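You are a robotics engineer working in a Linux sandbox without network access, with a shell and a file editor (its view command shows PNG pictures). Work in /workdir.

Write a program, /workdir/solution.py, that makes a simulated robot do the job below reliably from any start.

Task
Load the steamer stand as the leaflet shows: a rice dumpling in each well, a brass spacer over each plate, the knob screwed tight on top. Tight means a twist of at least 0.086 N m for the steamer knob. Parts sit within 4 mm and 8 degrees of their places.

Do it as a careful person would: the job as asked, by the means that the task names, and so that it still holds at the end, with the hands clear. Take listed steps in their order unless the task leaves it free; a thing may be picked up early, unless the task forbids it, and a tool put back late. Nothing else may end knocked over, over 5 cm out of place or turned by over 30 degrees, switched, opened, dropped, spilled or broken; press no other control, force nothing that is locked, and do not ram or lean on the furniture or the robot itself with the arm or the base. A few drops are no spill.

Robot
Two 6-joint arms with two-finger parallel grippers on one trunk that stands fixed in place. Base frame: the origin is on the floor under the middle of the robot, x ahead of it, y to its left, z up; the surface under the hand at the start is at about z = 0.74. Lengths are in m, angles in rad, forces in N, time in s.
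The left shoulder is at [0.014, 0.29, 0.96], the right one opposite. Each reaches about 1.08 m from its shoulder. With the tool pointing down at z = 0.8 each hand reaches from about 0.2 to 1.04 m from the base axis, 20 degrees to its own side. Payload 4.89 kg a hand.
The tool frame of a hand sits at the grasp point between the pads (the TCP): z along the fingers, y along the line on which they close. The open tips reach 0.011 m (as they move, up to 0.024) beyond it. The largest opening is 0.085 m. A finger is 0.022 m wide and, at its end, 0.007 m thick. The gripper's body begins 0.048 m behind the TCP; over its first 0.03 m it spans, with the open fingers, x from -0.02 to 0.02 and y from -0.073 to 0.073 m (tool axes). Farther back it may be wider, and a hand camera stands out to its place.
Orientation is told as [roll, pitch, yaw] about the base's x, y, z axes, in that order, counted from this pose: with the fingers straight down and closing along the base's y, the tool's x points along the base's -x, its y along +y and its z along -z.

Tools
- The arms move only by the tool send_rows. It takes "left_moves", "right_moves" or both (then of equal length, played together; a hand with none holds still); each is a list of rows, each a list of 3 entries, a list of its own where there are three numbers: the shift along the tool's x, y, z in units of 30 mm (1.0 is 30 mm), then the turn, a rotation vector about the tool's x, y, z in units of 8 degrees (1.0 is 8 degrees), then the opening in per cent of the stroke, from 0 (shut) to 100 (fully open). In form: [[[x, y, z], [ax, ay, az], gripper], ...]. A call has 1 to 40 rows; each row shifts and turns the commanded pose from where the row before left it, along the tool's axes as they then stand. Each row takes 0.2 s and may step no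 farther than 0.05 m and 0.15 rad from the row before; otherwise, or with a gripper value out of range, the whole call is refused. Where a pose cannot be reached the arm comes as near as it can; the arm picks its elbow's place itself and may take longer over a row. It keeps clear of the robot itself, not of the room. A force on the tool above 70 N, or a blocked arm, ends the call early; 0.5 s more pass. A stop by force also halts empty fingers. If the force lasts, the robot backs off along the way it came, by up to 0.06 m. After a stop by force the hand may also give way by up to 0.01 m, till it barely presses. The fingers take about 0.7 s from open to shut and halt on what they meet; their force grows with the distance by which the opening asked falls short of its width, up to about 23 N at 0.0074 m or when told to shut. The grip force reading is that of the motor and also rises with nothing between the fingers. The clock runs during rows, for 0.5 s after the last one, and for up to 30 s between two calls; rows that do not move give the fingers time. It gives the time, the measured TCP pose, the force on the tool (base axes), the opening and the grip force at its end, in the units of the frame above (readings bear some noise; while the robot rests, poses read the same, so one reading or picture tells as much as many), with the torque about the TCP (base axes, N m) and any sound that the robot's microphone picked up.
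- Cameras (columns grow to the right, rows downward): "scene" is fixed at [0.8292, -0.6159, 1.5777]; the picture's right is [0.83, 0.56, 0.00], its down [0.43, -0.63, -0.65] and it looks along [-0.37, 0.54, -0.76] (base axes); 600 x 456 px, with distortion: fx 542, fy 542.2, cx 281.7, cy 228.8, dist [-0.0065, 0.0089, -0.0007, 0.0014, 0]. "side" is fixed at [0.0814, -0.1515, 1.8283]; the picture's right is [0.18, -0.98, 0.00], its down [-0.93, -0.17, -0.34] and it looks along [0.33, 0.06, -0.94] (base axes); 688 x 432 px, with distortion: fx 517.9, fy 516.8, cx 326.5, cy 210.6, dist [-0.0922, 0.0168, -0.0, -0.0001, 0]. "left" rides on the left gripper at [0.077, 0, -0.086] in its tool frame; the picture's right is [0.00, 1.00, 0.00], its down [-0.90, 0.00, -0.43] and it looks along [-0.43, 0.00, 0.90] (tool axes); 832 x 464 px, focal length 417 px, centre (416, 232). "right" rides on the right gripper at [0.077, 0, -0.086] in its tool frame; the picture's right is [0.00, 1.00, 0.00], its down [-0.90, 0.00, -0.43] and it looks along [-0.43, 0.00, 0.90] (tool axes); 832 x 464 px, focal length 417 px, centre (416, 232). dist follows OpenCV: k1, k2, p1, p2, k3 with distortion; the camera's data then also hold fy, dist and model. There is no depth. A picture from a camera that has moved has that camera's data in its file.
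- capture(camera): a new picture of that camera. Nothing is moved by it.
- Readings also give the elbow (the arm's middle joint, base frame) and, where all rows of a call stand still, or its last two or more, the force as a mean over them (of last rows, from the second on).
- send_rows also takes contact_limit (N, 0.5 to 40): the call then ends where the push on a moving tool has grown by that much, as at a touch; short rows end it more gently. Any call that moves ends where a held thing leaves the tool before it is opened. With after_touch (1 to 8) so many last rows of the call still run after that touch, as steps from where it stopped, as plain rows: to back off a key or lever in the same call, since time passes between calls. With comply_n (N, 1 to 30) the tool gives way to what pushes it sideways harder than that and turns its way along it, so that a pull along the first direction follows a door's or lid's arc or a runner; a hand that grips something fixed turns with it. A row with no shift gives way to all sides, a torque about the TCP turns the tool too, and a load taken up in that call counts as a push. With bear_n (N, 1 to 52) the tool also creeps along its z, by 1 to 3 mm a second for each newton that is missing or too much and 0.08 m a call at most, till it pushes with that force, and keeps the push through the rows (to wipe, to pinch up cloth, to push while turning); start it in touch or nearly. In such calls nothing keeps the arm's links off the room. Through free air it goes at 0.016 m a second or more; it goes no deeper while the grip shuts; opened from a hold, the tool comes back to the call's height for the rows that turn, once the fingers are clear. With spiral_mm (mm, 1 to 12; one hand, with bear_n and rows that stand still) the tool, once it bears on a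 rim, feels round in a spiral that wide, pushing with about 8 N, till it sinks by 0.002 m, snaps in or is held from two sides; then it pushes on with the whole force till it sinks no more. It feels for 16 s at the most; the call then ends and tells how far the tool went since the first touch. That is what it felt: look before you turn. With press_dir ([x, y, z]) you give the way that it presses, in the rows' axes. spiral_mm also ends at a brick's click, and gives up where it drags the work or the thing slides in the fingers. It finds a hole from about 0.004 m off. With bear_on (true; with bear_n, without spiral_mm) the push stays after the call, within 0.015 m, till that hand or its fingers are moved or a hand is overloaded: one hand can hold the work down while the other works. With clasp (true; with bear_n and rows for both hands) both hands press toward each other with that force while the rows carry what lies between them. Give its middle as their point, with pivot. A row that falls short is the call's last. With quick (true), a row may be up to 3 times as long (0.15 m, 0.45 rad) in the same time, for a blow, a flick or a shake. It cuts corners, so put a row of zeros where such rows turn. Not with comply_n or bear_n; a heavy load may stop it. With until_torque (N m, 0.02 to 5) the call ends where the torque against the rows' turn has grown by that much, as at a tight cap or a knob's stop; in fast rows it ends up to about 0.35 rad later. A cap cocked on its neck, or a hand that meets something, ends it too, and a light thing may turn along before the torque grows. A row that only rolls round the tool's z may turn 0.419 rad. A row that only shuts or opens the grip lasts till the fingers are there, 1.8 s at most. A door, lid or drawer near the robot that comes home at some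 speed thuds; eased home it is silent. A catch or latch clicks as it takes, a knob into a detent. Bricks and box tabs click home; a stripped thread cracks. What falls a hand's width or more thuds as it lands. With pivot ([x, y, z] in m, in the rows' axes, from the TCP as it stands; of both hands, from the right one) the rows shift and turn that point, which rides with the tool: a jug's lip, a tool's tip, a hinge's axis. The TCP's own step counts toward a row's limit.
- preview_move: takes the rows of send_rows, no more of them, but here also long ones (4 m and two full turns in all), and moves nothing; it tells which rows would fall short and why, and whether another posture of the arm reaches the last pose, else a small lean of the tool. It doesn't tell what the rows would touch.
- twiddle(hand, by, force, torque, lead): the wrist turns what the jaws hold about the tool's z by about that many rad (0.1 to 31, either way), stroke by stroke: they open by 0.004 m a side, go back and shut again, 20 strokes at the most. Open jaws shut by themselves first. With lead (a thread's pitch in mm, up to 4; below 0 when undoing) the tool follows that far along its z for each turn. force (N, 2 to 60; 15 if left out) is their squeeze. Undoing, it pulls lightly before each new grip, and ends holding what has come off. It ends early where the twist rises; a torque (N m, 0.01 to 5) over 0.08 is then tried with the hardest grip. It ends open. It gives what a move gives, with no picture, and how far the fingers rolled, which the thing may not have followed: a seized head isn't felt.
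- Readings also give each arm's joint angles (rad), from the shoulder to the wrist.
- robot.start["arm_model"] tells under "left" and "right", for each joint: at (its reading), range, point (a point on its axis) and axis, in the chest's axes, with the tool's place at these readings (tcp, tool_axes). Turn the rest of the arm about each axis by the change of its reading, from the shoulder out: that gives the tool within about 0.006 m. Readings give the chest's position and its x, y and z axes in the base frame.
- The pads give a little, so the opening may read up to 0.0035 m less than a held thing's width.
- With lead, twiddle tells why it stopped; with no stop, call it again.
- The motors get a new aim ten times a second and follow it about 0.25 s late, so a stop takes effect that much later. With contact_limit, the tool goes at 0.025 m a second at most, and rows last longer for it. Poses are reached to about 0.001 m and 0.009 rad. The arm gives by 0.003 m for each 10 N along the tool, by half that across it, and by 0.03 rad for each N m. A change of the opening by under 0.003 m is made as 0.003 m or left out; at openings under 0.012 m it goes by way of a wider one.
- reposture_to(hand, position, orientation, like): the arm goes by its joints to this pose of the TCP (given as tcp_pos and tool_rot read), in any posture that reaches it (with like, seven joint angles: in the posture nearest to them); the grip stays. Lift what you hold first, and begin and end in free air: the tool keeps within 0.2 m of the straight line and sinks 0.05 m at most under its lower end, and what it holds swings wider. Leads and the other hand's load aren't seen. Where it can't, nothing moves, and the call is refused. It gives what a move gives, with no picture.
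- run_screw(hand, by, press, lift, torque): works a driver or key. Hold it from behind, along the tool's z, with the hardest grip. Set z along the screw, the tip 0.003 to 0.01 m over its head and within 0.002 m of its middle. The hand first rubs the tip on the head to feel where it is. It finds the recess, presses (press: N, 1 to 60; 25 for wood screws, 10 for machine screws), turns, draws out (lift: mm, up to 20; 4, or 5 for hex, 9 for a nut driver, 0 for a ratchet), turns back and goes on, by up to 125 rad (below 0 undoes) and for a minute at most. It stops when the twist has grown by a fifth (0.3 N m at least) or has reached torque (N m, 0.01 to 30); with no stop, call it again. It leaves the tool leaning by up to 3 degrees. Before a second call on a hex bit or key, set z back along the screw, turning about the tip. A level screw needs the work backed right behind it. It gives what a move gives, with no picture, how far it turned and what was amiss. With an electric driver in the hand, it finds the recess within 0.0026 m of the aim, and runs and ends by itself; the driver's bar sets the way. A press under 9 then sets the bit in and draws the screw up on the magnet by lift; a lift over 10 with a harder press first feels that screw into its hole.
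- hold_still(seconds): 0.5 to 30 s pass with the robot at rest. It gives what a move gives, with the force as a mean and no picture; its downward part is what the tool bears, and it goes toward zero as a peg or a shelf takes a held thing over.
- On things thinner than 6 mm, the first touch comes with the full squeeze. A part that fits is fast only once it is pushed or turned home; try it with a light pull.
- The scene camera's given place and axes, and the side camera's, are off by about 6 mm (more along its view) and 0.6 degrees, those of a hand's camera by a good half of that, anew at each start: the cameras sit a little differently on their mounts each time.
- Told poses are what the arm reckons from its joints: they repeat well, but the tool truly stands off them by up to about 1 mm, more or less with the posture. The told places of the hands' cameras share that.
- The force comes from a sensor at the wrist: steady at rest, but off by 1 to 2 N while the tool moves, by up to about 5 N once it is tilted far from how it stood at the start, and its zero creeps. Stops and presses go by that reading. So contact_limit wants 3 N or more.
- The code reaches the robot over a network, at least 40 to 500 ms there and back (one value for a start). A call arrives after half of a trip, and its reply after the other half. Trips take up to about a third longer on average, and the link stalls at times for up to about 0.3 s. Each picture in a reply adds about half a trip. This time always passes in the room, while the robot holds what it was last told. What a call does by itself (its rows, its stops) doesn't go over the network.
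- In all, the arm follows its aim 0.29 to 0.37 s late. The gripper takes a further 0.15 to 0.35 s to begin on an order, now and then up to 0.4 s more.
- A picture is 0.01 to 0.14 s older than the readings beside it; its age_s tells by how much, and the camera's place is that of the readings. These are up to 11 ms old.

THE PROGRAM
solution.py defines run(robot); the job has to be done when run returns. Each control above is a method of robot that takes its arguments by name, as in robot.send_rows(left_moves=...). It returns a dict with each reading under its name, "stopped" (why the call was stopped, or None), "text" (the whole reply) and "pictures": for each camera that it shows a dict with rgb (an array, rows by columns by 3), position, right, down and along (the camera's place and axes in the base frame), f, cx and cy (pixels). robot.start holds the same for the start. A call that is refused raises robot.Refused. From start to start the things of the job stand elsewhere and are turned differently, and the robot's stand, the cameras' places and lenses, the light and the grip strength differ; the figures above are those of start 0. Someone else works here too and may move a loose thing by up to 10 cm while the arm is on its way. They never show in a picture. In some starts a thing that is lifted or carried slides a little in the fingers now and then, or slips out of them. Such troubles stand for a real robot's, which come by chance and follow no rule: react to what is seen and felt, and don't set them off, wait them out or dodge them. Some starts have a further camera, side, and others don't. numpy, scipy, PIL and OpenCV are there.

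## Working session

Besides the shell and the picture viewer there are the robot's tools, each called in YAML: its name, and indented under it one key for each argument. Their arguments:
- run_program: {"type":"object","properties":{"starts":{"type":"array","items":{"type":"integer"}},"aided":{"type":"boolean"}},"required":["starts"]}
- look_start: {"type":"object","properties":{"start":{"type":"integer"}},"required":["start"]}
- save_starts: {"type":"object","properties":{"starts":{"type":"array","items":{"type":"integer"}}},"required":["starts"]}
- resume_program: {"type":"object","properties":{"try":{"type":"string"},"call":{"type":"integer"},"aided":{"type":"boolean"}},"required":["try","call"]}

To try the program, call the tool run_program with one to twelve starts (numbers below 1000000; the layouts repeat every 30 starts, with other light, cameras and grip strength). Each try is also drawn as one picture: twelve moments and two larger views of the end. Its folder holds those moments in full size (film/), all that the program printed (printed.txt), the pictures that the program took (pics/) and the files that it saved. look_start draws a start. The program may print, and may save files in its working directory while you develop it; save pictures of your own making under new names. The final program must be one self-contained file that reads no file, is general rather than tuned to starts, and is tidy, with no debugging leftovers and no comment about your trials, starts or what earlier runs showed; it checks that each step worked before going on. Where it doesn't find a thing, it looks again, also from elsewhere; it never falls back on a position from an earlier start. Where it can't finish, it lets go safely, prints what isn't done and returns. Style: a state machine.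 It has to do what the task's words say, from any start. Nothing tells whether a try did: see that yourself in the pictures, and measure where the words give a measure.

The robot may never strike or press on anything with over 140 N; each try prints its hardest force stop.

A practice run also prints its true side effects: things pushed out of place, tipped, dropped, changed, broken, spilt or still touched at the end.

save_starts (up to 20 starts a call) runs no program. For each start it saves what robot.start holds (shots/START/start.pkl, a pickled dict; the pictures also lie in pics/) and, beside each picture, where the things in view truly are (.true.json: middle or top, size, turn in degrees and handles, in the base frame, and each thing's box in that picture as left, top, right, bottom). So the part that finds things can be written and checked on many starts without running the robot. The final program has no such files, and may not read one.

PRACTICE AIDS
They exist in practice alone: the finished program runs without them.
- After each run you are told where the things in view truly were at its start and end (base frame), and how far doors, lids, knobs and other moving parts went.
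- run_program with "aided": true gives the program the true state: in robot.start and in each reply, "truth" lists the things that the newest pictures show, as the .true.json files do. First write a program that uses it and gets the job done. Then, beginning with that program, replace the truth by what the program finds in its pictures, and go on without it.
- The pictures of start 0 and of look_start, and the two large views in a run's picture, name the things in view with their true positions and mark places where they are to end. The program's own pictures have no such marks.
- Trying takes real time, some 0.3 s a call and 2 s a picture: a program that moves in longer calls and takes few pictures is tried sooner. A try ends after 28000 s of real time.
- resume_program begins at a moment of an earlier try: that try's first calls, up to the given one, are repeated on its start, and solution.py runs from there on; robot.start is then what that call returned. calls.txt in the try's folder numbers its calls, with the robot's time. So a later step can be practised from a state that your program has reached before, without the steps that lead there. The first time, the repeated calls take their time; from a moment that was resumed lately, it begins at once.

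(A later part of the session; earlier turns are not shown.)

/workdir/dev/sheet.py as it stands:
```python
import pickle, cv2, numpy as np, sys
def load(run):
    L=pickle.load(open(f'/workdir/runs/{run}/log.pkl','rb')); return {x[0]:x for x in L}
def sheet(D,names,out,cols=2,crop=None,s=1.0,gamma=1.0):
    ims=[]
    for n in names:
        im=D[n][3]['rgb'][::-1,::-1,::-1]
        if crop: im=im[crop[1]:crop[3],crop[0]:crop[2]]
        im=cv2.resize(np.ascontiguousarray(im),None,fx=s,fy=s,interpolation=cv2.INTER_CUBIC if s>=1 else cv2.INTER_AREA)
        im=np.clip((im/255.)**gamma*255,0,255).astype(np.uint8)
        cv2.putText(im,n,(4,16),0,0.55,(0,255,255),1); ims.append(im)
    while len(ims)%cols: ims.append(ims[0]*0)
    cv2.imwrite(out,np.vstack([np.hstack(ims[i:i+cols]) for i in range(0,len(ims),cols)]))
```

```bash
cd /workdir; cat dev/meas.py; cat dev/ba0.py; cat dev/e3.py; ls runs/009_start3; cat runs/009_start3/printed.txt | cut -c1-600 | head -40
```

```text
import pickle, numpy as np, sys
sys.path.insert(0,'dev')
from base import *
from scipy.optimize import least_squares
from scipy.ndimage import map_coordinates, gaussian_filter
np.set_printoptions(precision=4,suppress=True,linewidth=160)
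L=pickle.load(open('runs/003_start0/log.pkl','rb'))
D={t:p for t,c,r,p in L}
X=np.array([0,-1.16,-2.79,-4.94,3.93,-3.29])/1000
def cam(n):
    p=D[n]; C=Rot.from_matrix(np.stack([p['right'],p['down'],p['along']],1)).as_matrix()
    x=X if not n.startswith('tray') else X*0
    return p['position']+C@x[:3], C@Rot.from_rotvec(x[3:]).as_matrix()
def proj(n,P):
    p,C=cam(n); q=(P-p)@C; return q[...,:2]/q[...,2:]*417+[415.5,231.5]
def circ(c,n=90,a0=0,a1=360):
    a=np.radians(np.linspace(a0,a1,n,endpoint=False)); return np.c_[c[0]+c[3]*np.cos(a),c[1]+c[3]*np.sin(a),np.full(n,c[2])]
def fit(names,c,win=(8,4,2,2),fix=()):
    c=np.array(c,float)
    for w in win:
        obs=[]
        for n in names:
            g=gaussian_filter(D[n]['rgb'].astype(float),(0.7,0.7,0))
            u=proj(n,circ(c)); t=np.roll(u,-1,0)-np.roll(u,1,0); nr=np.c_[t[:,1],-t[:,0]]; nr/=np.linalg.norm(nr,axis=1)[:,None]
            s=np.arange(-w,w+.01,.25); S=u[:,None]+s[None,:,None]*nr[:,None]
            pr=np.stack([map_coordinates(g[...,k],[S[...,1],S[...,0]],order=1) for k in range(3)],-1)
            gr=np.linalg.norm(np.gradient(pr,axis=1),axis=2); k=gr.argmax(1); ok=(gr.max(1)>1.2)&(u[:,0]>5)&(u[:,0]<826)&(u[:,1]>5)&(u[:,1]<458)
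            obs.append((n,u+s[k][:,None]*nr,nr,ok))
        c0=c.copy()
        r=least_squares(lambda x:np.concatenate([((proj(n,circ(x))-e)*nr).sum(1)[ok] for n,e,nr,ok in obs]+[(x-c0)[list(fix)]*1e6]),c,loss='cauchy',f_scale=.5,x_scale=.001); c=r.x
    return c,np.median(abs(r.fun))
if __name__=='__main__':
    PV=['plate0','plate1','plate2']
    out={}
    out['rim']=fit(PV,[0.372,0.209,0.764,0.075])
    cx,cy=out['rim'][0][:2]
    out['hub']=fit(PV,[cx,cy,0.776,0.012],(4,2,2))
    out['hole']=fit(PV,[cx,cy,0.776,0.0033],(4,2,2))
    for k in range(3):
        a=np.radians(17+120*k)
        out[f'w{k}']=fit(PV,[cx+0.0435*np.cos(a),cy+0.0435*np.sin(a),0.760,0.027],(6,3,2,2))
    SV=['stand0','stand1','stand3','stand4']
    out['base']=fit(SV,[0.45,0.025,0.743,0.06])
    sx,sy=out['base'][0][:2]
    out['boss']=fit(SV,[sx,sy,0.752,0.012],(4,2,2))
    for k,(c,e) in out.items(): print(k,c,e, np.hypot(c[0]-cx,c[1]-cy), np.degrees(np.arctan2(c[1]-cy,c[0]-cx)))
    ims=[]
    for n,box in (('plate1',(210,40,620,400)),('plate2',(210,40,620,400))):
        S=2; im=cv2.resize(D[n]['rgb'][:,:,::-1].copy(),None,fx=S,fy=S,interpolation=cv2.INTER_CUBIC)
        for k,(c,e) in out.items():
            for u in proj(n,circ(c,40)): cv2.circle(im,tuple(np.round((u+.5)*S-.5).astype(int).tolist()),1,(0,0,255),-1)
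        ims.append(im[box[1]*S:box[3]*S,box[0]*S:box[2]*S][::-1,::-1])
    cv2.imwrite('view/a.png',np.hstack(ims))
    ims=[cv2.resize(D[n]['rgb'][::-1,::-1,::-1][y:y+90,370:470],None,fx=5,fy=5,interpolation=cv2.INTER_CUBIC) for n,y in (('stand1',150),('stand2',155),('stand3',260))]
    cv2.imwrite('view/b.png',np.hstack(ims))
import pickle, numpy as np, sys, re, itertools
sys.path.insert(0,'dev')
from base import *
from scipy.optimize import least_squares
np.set_printoptions(precision=2,suppress=True,linewidth=160)
L=pickle.load(open('runs/003_start0/log.pkl','rb'))
D={t:p for t,c,r,p in L}
lines=[l for l in open('runs/003_start0/printed.txt') if re.match(r'(a|b|c|d|w[\d.]+) t=',l)]
P=[(eval(re.search(r' p=(\[.*?\])',l).group(1)),eval(re.search(r'rot=(\[.*?\])',l).group(1))) for l in lines]
names=['leaf0','leaf1','leaf2','leaf3',None,'stand0','stand1','stand2','stand3','stand4','plate0','plate1','plate2']
Cn=np.array([[0,1,0],[-0.903,0,-0.429],[-0.429,0,0.903]]).T
Cn=Rot.from_matrix(Cn).as_matrix()
V={}
for n,(t,rp) in zip(names,P):
    if n is None: continue
    p=D[n]; R=rot_of(rp); C=Rot.from_matrix(np.stack([p['right'],p['down'],p['along']],1)).as_matrix()
    V[n]=dict(cam=(p['position'],C),tcp=(np.array(t)+R@np.array([0.0765,0,-0.0866]),R@Cn),g=cv2.cvtColor(p['rgb'],cv2.COLOR_RGB2GRAY))
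sift=cv2.SIFT_create(contrastThreshold=0.02)
for v in V.values(): v['k'],v['d']=sift.detectAndCompute(v['g'],None)
M=[]
def rays(uv): return np.c_[(uv-[416,232])/417,np.ones(len(uv))]
def epi(a,b,ra,rb):
    (pa,Ca),(pb,Cb)=a,b
    A=ra@Ca.T; B=rb@Cb.T; t=(pb-pa)/np.linalg.norm(pb-pa)
    na=np.cross(t,A); nb=np.cross(t,B)
    return 417*(na*B).sum(1)/np.sqrt((na**2).sum(1)+(nb**2).sum(1))
for a,b in itertools.combinations(V,2):
    m=cv2.BFMatcher().knnMatch(V[a]['d'],V[b]['d'],k=2)
    m=[x for x,y in m if x.distance<0.6*y.distance]
    if len(m)<10: continue
    ua=np.array([V[a]['k'][x.queryIdx].pt for x in m]); ub=np.array([V[b]['k'][x.trainIdx].pt for x in m])
    ok=(np.linalg.norm(ua-ub,axis=1)>5)&(abs(epi(V[a]['cam'],V[b]['cam'],rays(ua),rays(ub)))<6)
    if ok.sum()>10: M.append((a,b,ua[ok],ub[ok]))
print([(a,b,len(u)) for a,b,u,_ in M])
for mode in ('cam','tcp'):
    def res(x,split=False):
        o=[]
        dR=Rot.from_rotvec(x[3:6]/1000).as_matrix()
        f=lambda n:(V[n][mode][0]+V[n][mode][1]@x[:3]/1000,V[n][mode][1]@dR)
        for a,b,ua,ub in M: o.append(epi(f(a),f(b),rays(ua),rays(ub)))
        return o if split else np.concatenate(o+[x[:3]/3*0.3,x[3:]/6*0.3])
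    r=least_squares(res,np.zeros(6),loss='cauchy',f_scale=0.4)
    print(mode,r.x,np.median(abs(r.fun)),np.array([np.median(o) for o in res(r.x,True)]))
def fwd(yaw): return np.array([math.cos(math.radians(yaw)),math.sin(math.radians(yaw)),0])
Z=np.array([0,0,1.0])
def tr(robot,name,near):
    t=[t for t in LOG[-1][4] if t['name']==name and np.hypot(t['centre'][0]-near[0],t['centre'][1]-near[1])<0.07]
    return [(x['centre'],x['yaw'],x['tilt']) for x in t]
def thread(A,S,off,yaw,tilt,zb,tag):
    """off: TCP relative to the part's bottom centre"""
    Rt=tool(yaw,tilt); P=np.array([S[0],S[1],0.0])+off
    A.go(P+Z*0.93-0.04*fwd(yaw),Rt); A.snap(tag+'_a')
    A.go(P+Z*0.905,Rt); A.snap(tag+'_b'); A.show('over')
    A.go(P+Z*0.885,Rt,step=0.004,contact_limit=4); A.show('in'); A.snap(tag+'_c')
    if A.r['stopped']:
        d=list(map(float,A.R.T@-Z))
        A.send([[[0,0,0],[0,0,0],A.open]]*2,bear_n=4,spiral_mm=4,press_dir=d); A.show('spiral')
    if zb<0.88:
        A.go([*(P[:2] if not A.r['stopped'] else A.p[:2]),P[2]+zb-0.003],Rt,step=0.01,contact_limit=5); A.show('down')
    A.snap(tag+'_d'); print(tr(None,'steamer stand',S),tr(None,'steamer plate',S),tr(None,'brass spacer',S))
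    A.grip(0.036); A.go(A.p-A.R[:,2]*0.07); A.snap(tag+'_e'); print(tr(None,'steamer stand',S),tr(None,'steamer plate',S),tr(None,'brass spacer',S))
    A.go([A.p[0],A.p[1],0.98])
def run(robot):
    L=Arm(robot,'left'); R=Arm(robot,'right')
    S=things(robot.start,'steamer stand')[0]['centre']
    pl=things(robot.start,'steamer plate'); ds=things(robot.start,'rice dumpling'); sp=things(robot.start,'brass spacer')
    R.go([0.45,-0.35,1.0],tool(0,0))
    for k in range(3):
        z0=0.752+0.046*k
        p=pl[[1,0,2][k]]; x,y,_=p['centre']
        wells=216+60*k
        py=-40; gy=py+((p['yaw']+90-wells+60)%120-60)
        print('==== plate',k,gy)
        off=lambda yw: -0.005*fwd(yw)+Z*0.039
        L.open=0.042/0.085*100
        L.go([x,y,0.98],tool(gy,0)); L.snap(f'p{k}_0')
        L.go(np.array([x,y,0.748+0.05])+off(gy),tool(gy,37)); L.snap(f'p{k}_1')
        L.go(np.array([x,y,0.748])+off(gy),tool(gy,37),step=0.02); L.show('at'); L.snap(f'p{k}_2')
        L.grip(0.0); L.show('shut'); L.snap(f'p{k}_3')
        L.go(L.p+Z*0.19); L.show('lift'); L.snap(f'p{k}_4'); print(tr(None,'steamer plate',(x,y)))
        thread(L,S,off(py),py,37,z0,f'p{k}')
        L.go([0.45,0.35,1.0],tool(0,0))
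        for j in range(3):
            x,y,_=ds[3*k+j]['centre']; tilt=13 if k==0 else 0
            a=wells+120*j; yw=(a-180+180-36)%360-180+36 if k==0 else (a-180+90-36)%180-90+36
            dz=0.0355 if k==0 else 0.0345
            off=lambda yw: -0.02*math.sin(math.radians(tilt))*fwd(yw)+Z*dz
            R.open=0.048/0.085*100
            R.go([R.p[0],R.p[1],0.96]); R.go(np.array([x,y,0.96]),tool(0,tilt)) if k+j==0 else R.go(np.array([x,y,0.96]),tool(30,tilt))
            R.go(np.array([x,y,0.80])+off(0),tool(0,tilt)); R.snap(f'd{k}{j}_1')
            R.go(np.array([x,y,0.744])+off(0),tool(0,tilt),step=0.02); R.grip(0.032); R.show(f'== d{k}{j} shut')
            R.go([R.p[0],R.p[1],0.96]); W=np.array([S[0],S[1],0])+0.0425*fwd(a)
            R.go(W+off(yw)+Z*0.93,tool(yw,tilt)); R.snap(f'd{k}{j}_2')
            R.go(W+off(yw)+Z*(z0+0.02),tool(yw,tilt)); R.snap(f'd{k}{j}_3')
            R.go(W+off(yw)+Z*(z0+0.002),tool(yw,tilt),step=0.005,contact_limit=3); R.show('down')
            R.grip(0.044); R.go(R.p+Z*0.04-0.005*fwd(yw)); R.snap(f'd{k}{j}_4'); print(W*1000,tr(None,'rice dumpling',S))
        x,y,_=sp[k]['centre']; gy=[-45,90,90][k]; py=45
        off=lambda yw: -0.005*fwd(yw)+Z*0.028
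        print('==== spacer',k)
        R.open=0.036/0.085*100
        R.go([R.p[0],R.p[1],0.96]); R.go([x,y,0.96],tool(40,0)); R.go(np.array([x,y,0.80])+off(0),tool(0,0)); R.snap(f's{k}_0')
        gy=180 if k==0 else 150
        gy=[120,135,135][k]
        R.go(np.array([x,y,0.83])+off(gy),tool(gy,35))
        R.go(np.array([x,y,0.79])+off(gy),tool(gy,35)); R.snap(f's{k}_1')
        R.go(np.array([x,y,0.744])+off(gy),tool(gy,35),step=0.02,contact_limit=6); R.show('at'); R.snap(f's{k}_2')
        R.grip(0.0); R.show('shut'); R.snap(f's{k}_3')
        R.go(R.p+Z*0.19); R.snap(f's{k}_4')
        thread(R,S,off(py),py,35,z0+0.028,f's{k}')
        if k<2: R.go([0.45,-0.35,1.0],tool(0,0))
    K=np.array([0.2840,-0.1835,0.74])
    R.open=0.046/0.085*100
    R.go(K+Z*0.2,tool(90,0)); R.go(K+Z*0.09,tool(90,0)); R.snap('k_0'); R.go(K+Z*0.037,tool(90,0),step=0.02,contact_limit=6); R.show('at knob'); R.snap('k_1')
    R.grip(0); R.show('shut'); R.snap('k_2'); R.go(K+Z*0.22); R.snap('k_3')
    P=np.array([S[0],S[1],0.037])
    R.go(P+Z*0.92,tool(36,0)); R.snap('k_4'); R.go(P+Z*0.905,tool(36,0)); R.snap('k_5')
    dump()
calls.txt
film
film.png
log.pkl
pics
printed.txt
solution.py
[] [] [] [] {'stopped': None, 'text': 'right hand would fall short: row 3 (row 3: joint 6 at its end (1 is at the shoulder); short by 0.506 m and 0.0 rad; another posture of the arm reaches the last pose)', 'right hand would fall short': 'row 3 (row 3: joint 6 at its end (1 is at the shoulder); short by 0.506 m and 0.0 rad; another posture of the arm reaches the last pose)', 'truth': [{'name': 'steamer stand', 'centre': [0.544, 0.066, 0.819], 'size': [0.12, 0.12, 0.159], 'yaw': 94.0, 'tilt': 0, 'foot_top_z': [0.74, 0.899]}, {'name': 'steamer plate', 'centre': [0.436, 0.5, 0.762], 'size': [0.15
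{'stopped': None, 'text': 'every row is in reach', 'every row is in reach': '', 'truth': [{'name': 'steamer stand', 'centre': [0.544, 0.066, 0.819], 'size': [0.12, 0.12, 0.159], 'yaw': 94.0, 'tilt': 0, 'foot_top_z': [0.74, 0.899]}, {'name': 'steamer plate', 'centre': [0.436, 0.5, 0.762], 'size': [0.15, 0.148, 0.028], 'yaw': 158.0, 'tilt': 10, 'foot_top_z': [0.73, 0.793]}, {'name': 'rice dumpling', 'centre': [0.483, -0.074, 0.761], 'size': [0.037, 0.037, 0.035], 'yaw': -144.0, 'tilt': 0, 'foot_top_z': [0.744, 0.779]}, {'name': 'rice dumpling', 'centre': [0.438, -0.162, 0.761], 'size': [0.037, 0
```

```bash
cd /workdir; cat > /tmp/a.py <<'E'
import sys; sys.path.insert(0,'dev')
from sheet import *
DD={}
for s in (3,5,11,13,23,29):
    D=load(f'009_start{s}')
    for k,v in D.items(): DD[f'{k}_{s}']=v
sheet(DD,[f'tray_{s}' for s in (3,5,11,13,23,29)],'view/a.png',cols=2,s=0.9)
sheet(DD,[f'board_{s}' for s in (3,5,11,13,23,29)],'view/b.png',cols=2,s=0.9)
E
python3 /tmp/a.py
```

```text
(no output)
```

View /workdir/view/a.png

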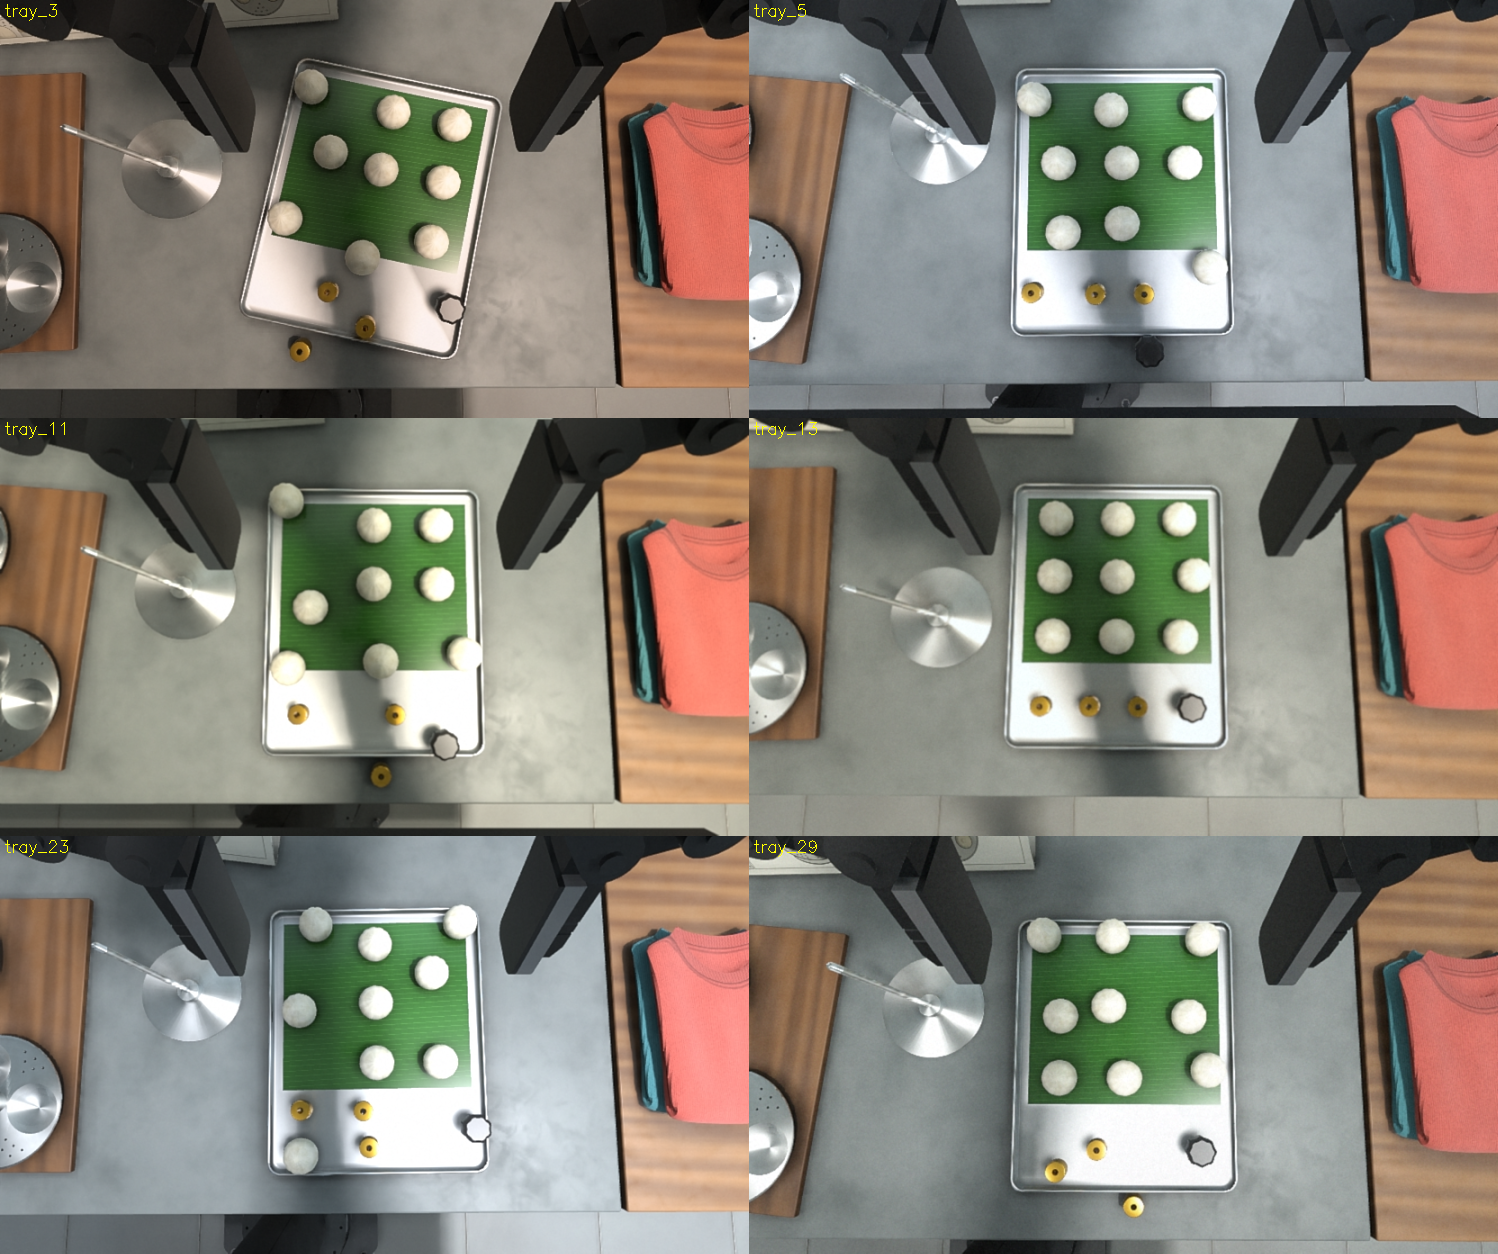

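View /workdir/view/b.png

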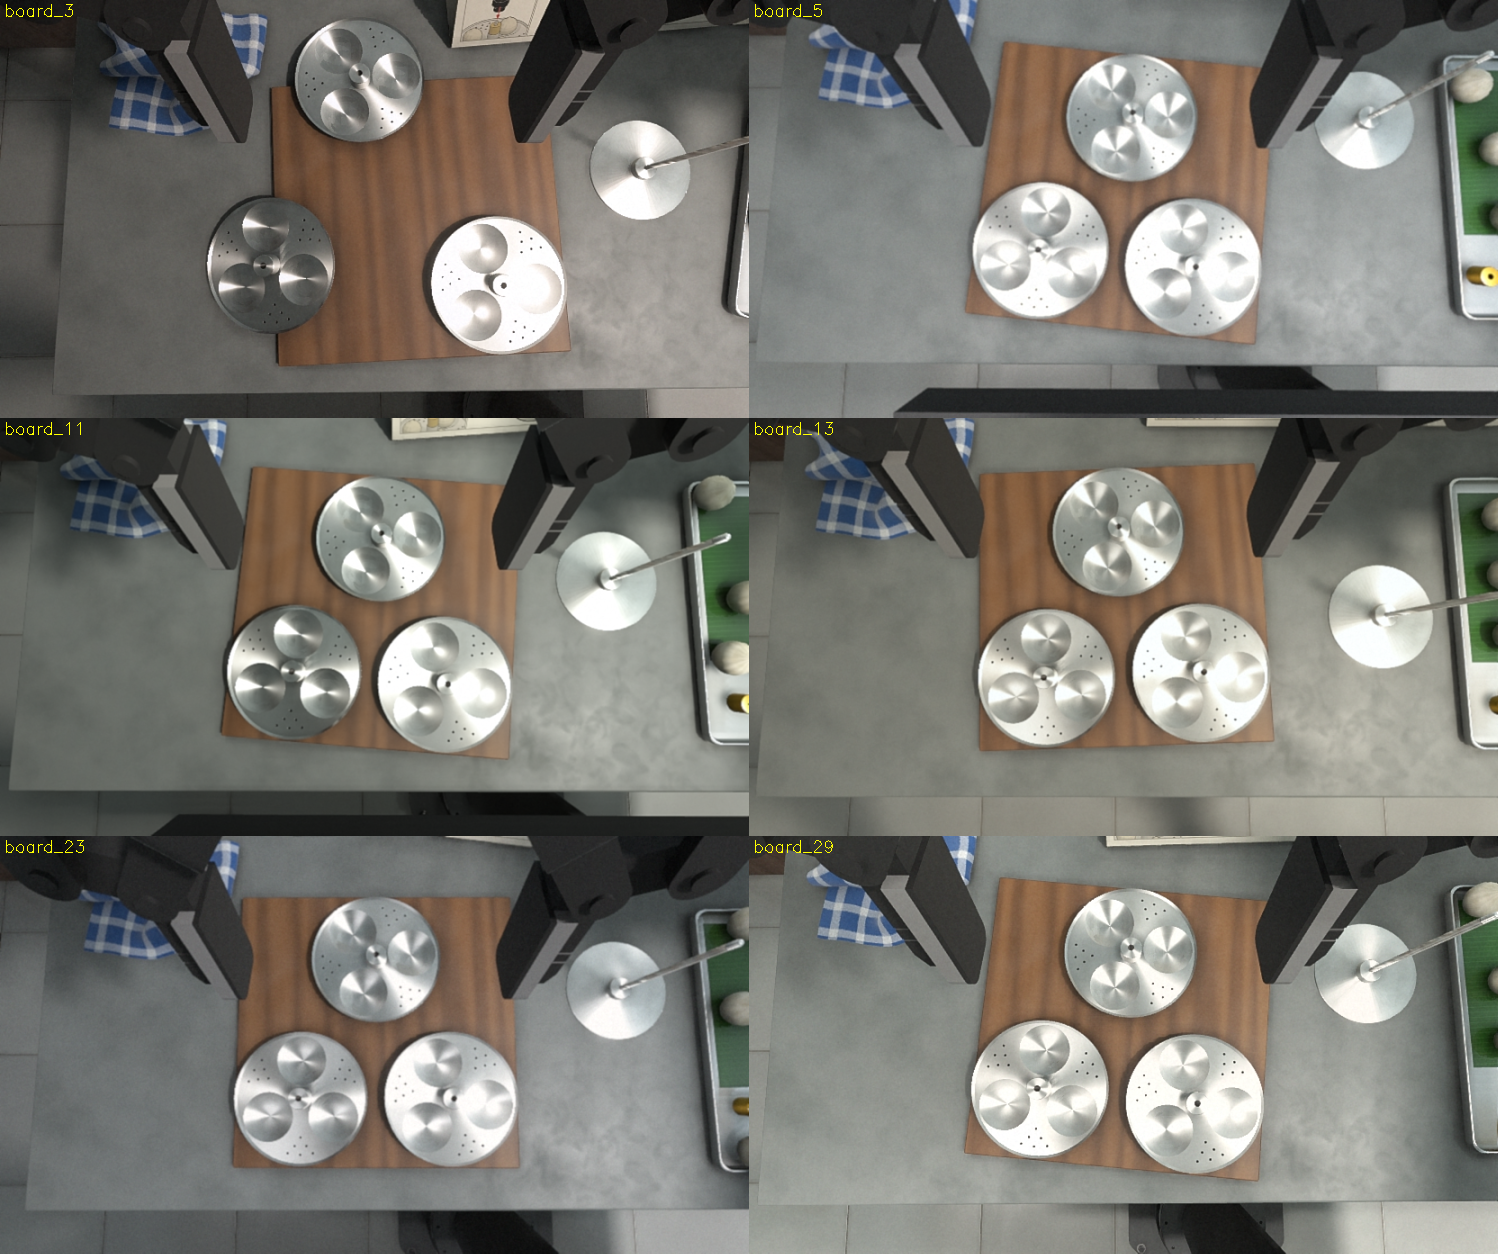

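```bash
cd /workdir; cat > /tmp/a.py <<'E'
import sys; sys.path.insert(0,'dev')
from sheet import *
DD={}
for s in (3,5,11,13,23,29):
    D=load(f'009_start{s}')
    for k,v in D.items(): DD[f'{k}_{s}']=v
sheet(DD,[f'cal{i}_{s}' for s in (3,11,23) for i in range(4)],'view/a.png',cols=4,s=0.8,crop=(176,0,656,464))
sheet(DD,[f'{t}_{s}' for s in (3,11,23,29) for t in ('stand0','dump','spac')],'view/b.png',cols=3,s=0.7,crop=(60,0,772,464))
E
python3 /tmp/a.py
```

```text
(no output)
```

View /workdir/view/a.png

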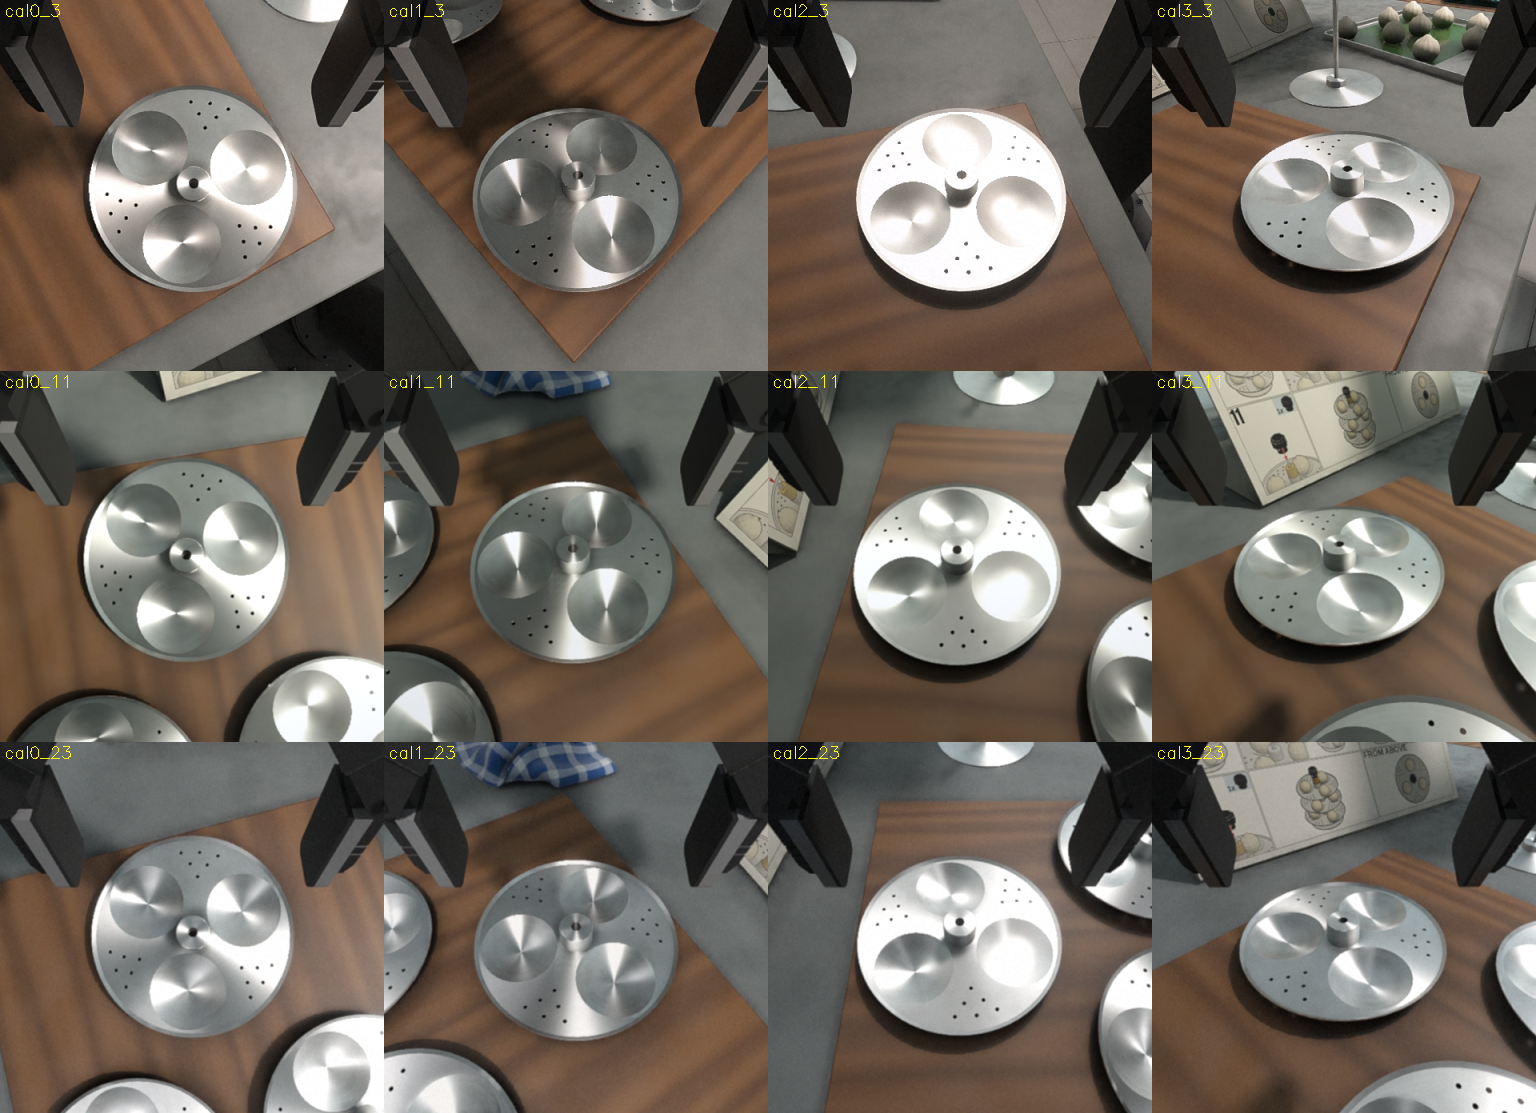

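View /workdir/view/b.png

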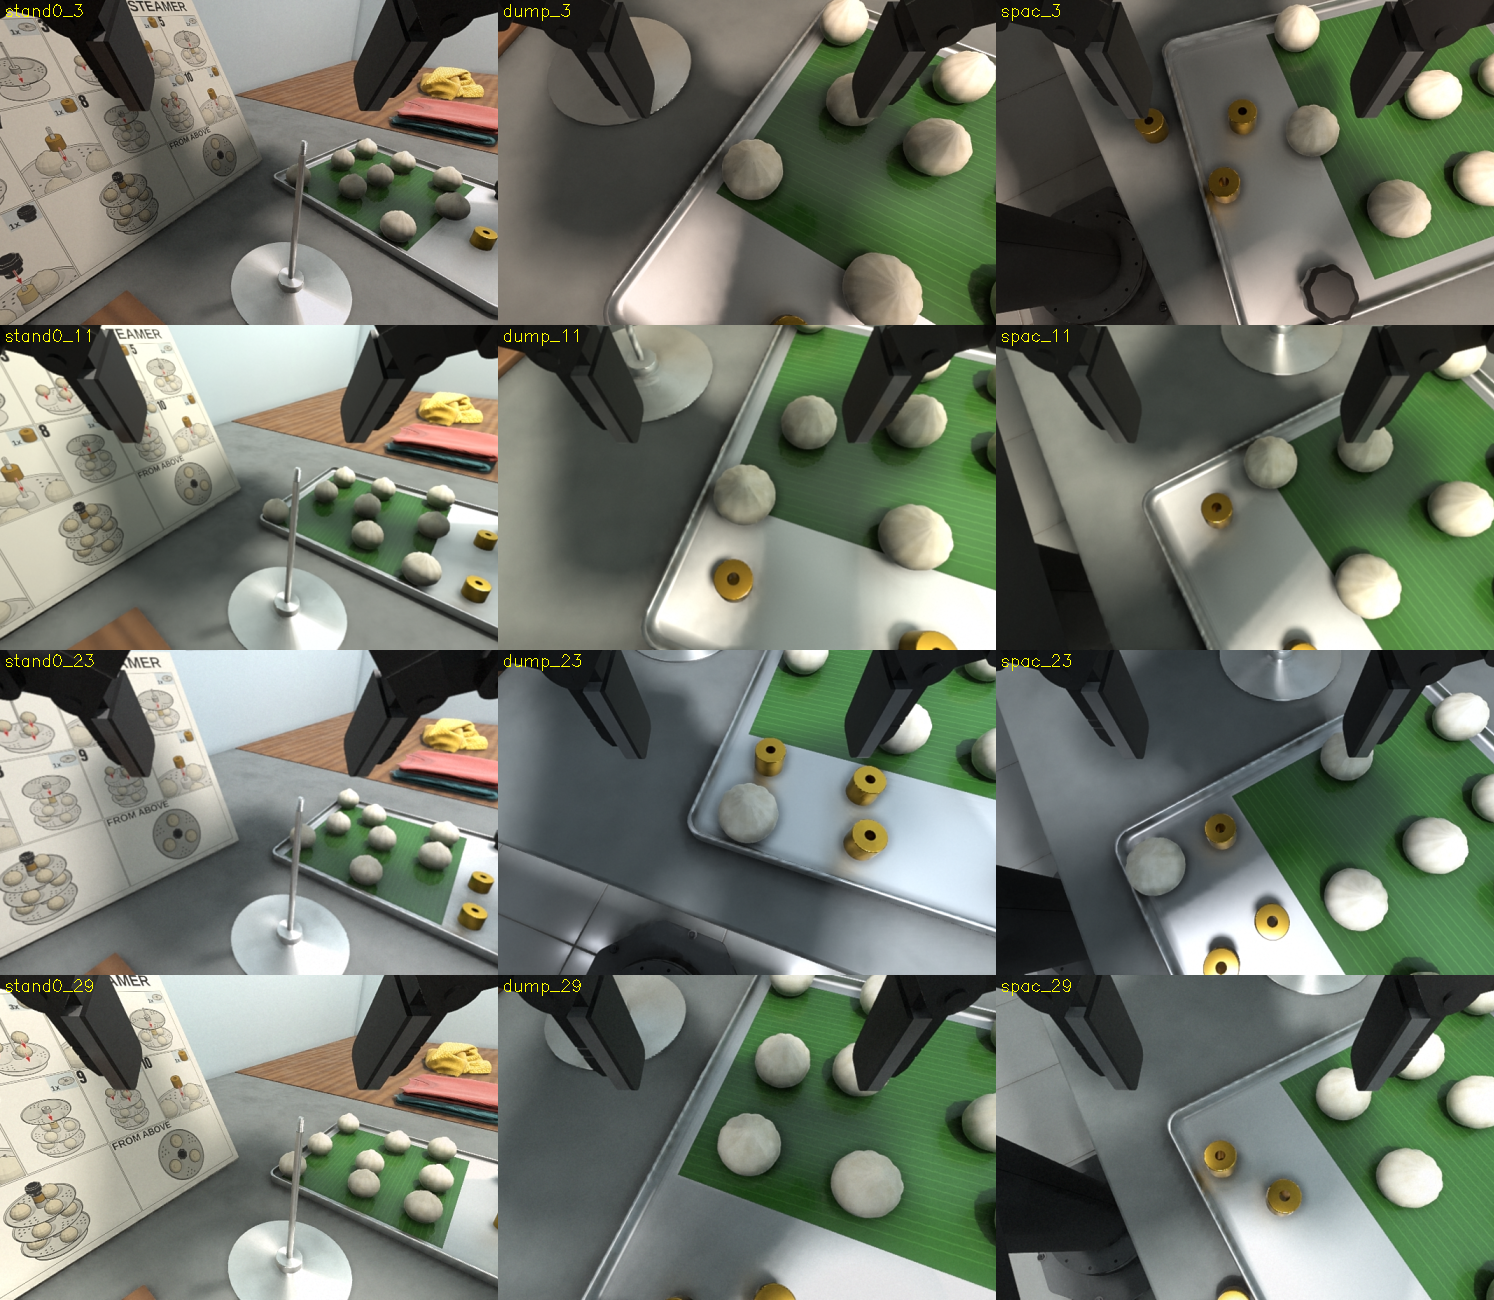

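```bash
cd /workdir; cat > /tmp/a.py <<'E'
import sys; sys.path.insert(0,'dev')
from sheet import *
D=load('005_start0')
sheet(D,['p0_1','p0_a','p1_a','p1_b','p1_e','d00_2','d01_3','d12_4','s0_a','s0_b','s1_e','k_4'],'view/a.png',cols=3,s=0.72,crop=(60,0,772,464))
print([k for k in D][:200:6])
E
python3 /tmp/a.py; ls runs/009_start3/pics | head; cat runs/009_start3/calls.txt | head -5 | cut -c1-300
```

```text
['p0_0', 'p0_b', 'd00_3', 'd02_1', 's0_2', 's0_d', 'p1_4', 'd10_1', 'd11_3', 's1_0', 's1_b', 'p2_2', 'p2_d', 'd21_1', 'd22_3', 's2_4', 'k_0']
000_left.json
000_left.png
000_right.json
000_right.png
000_scene.json
000_scene.png
000_side.json
000_side.png
005_right.json
005_right.png
1 1.5 s send_rows
2 3.6 s send_rows
3 5.4 s send_rows
4 5.8 s capture
5 7.7 s send_rows
```

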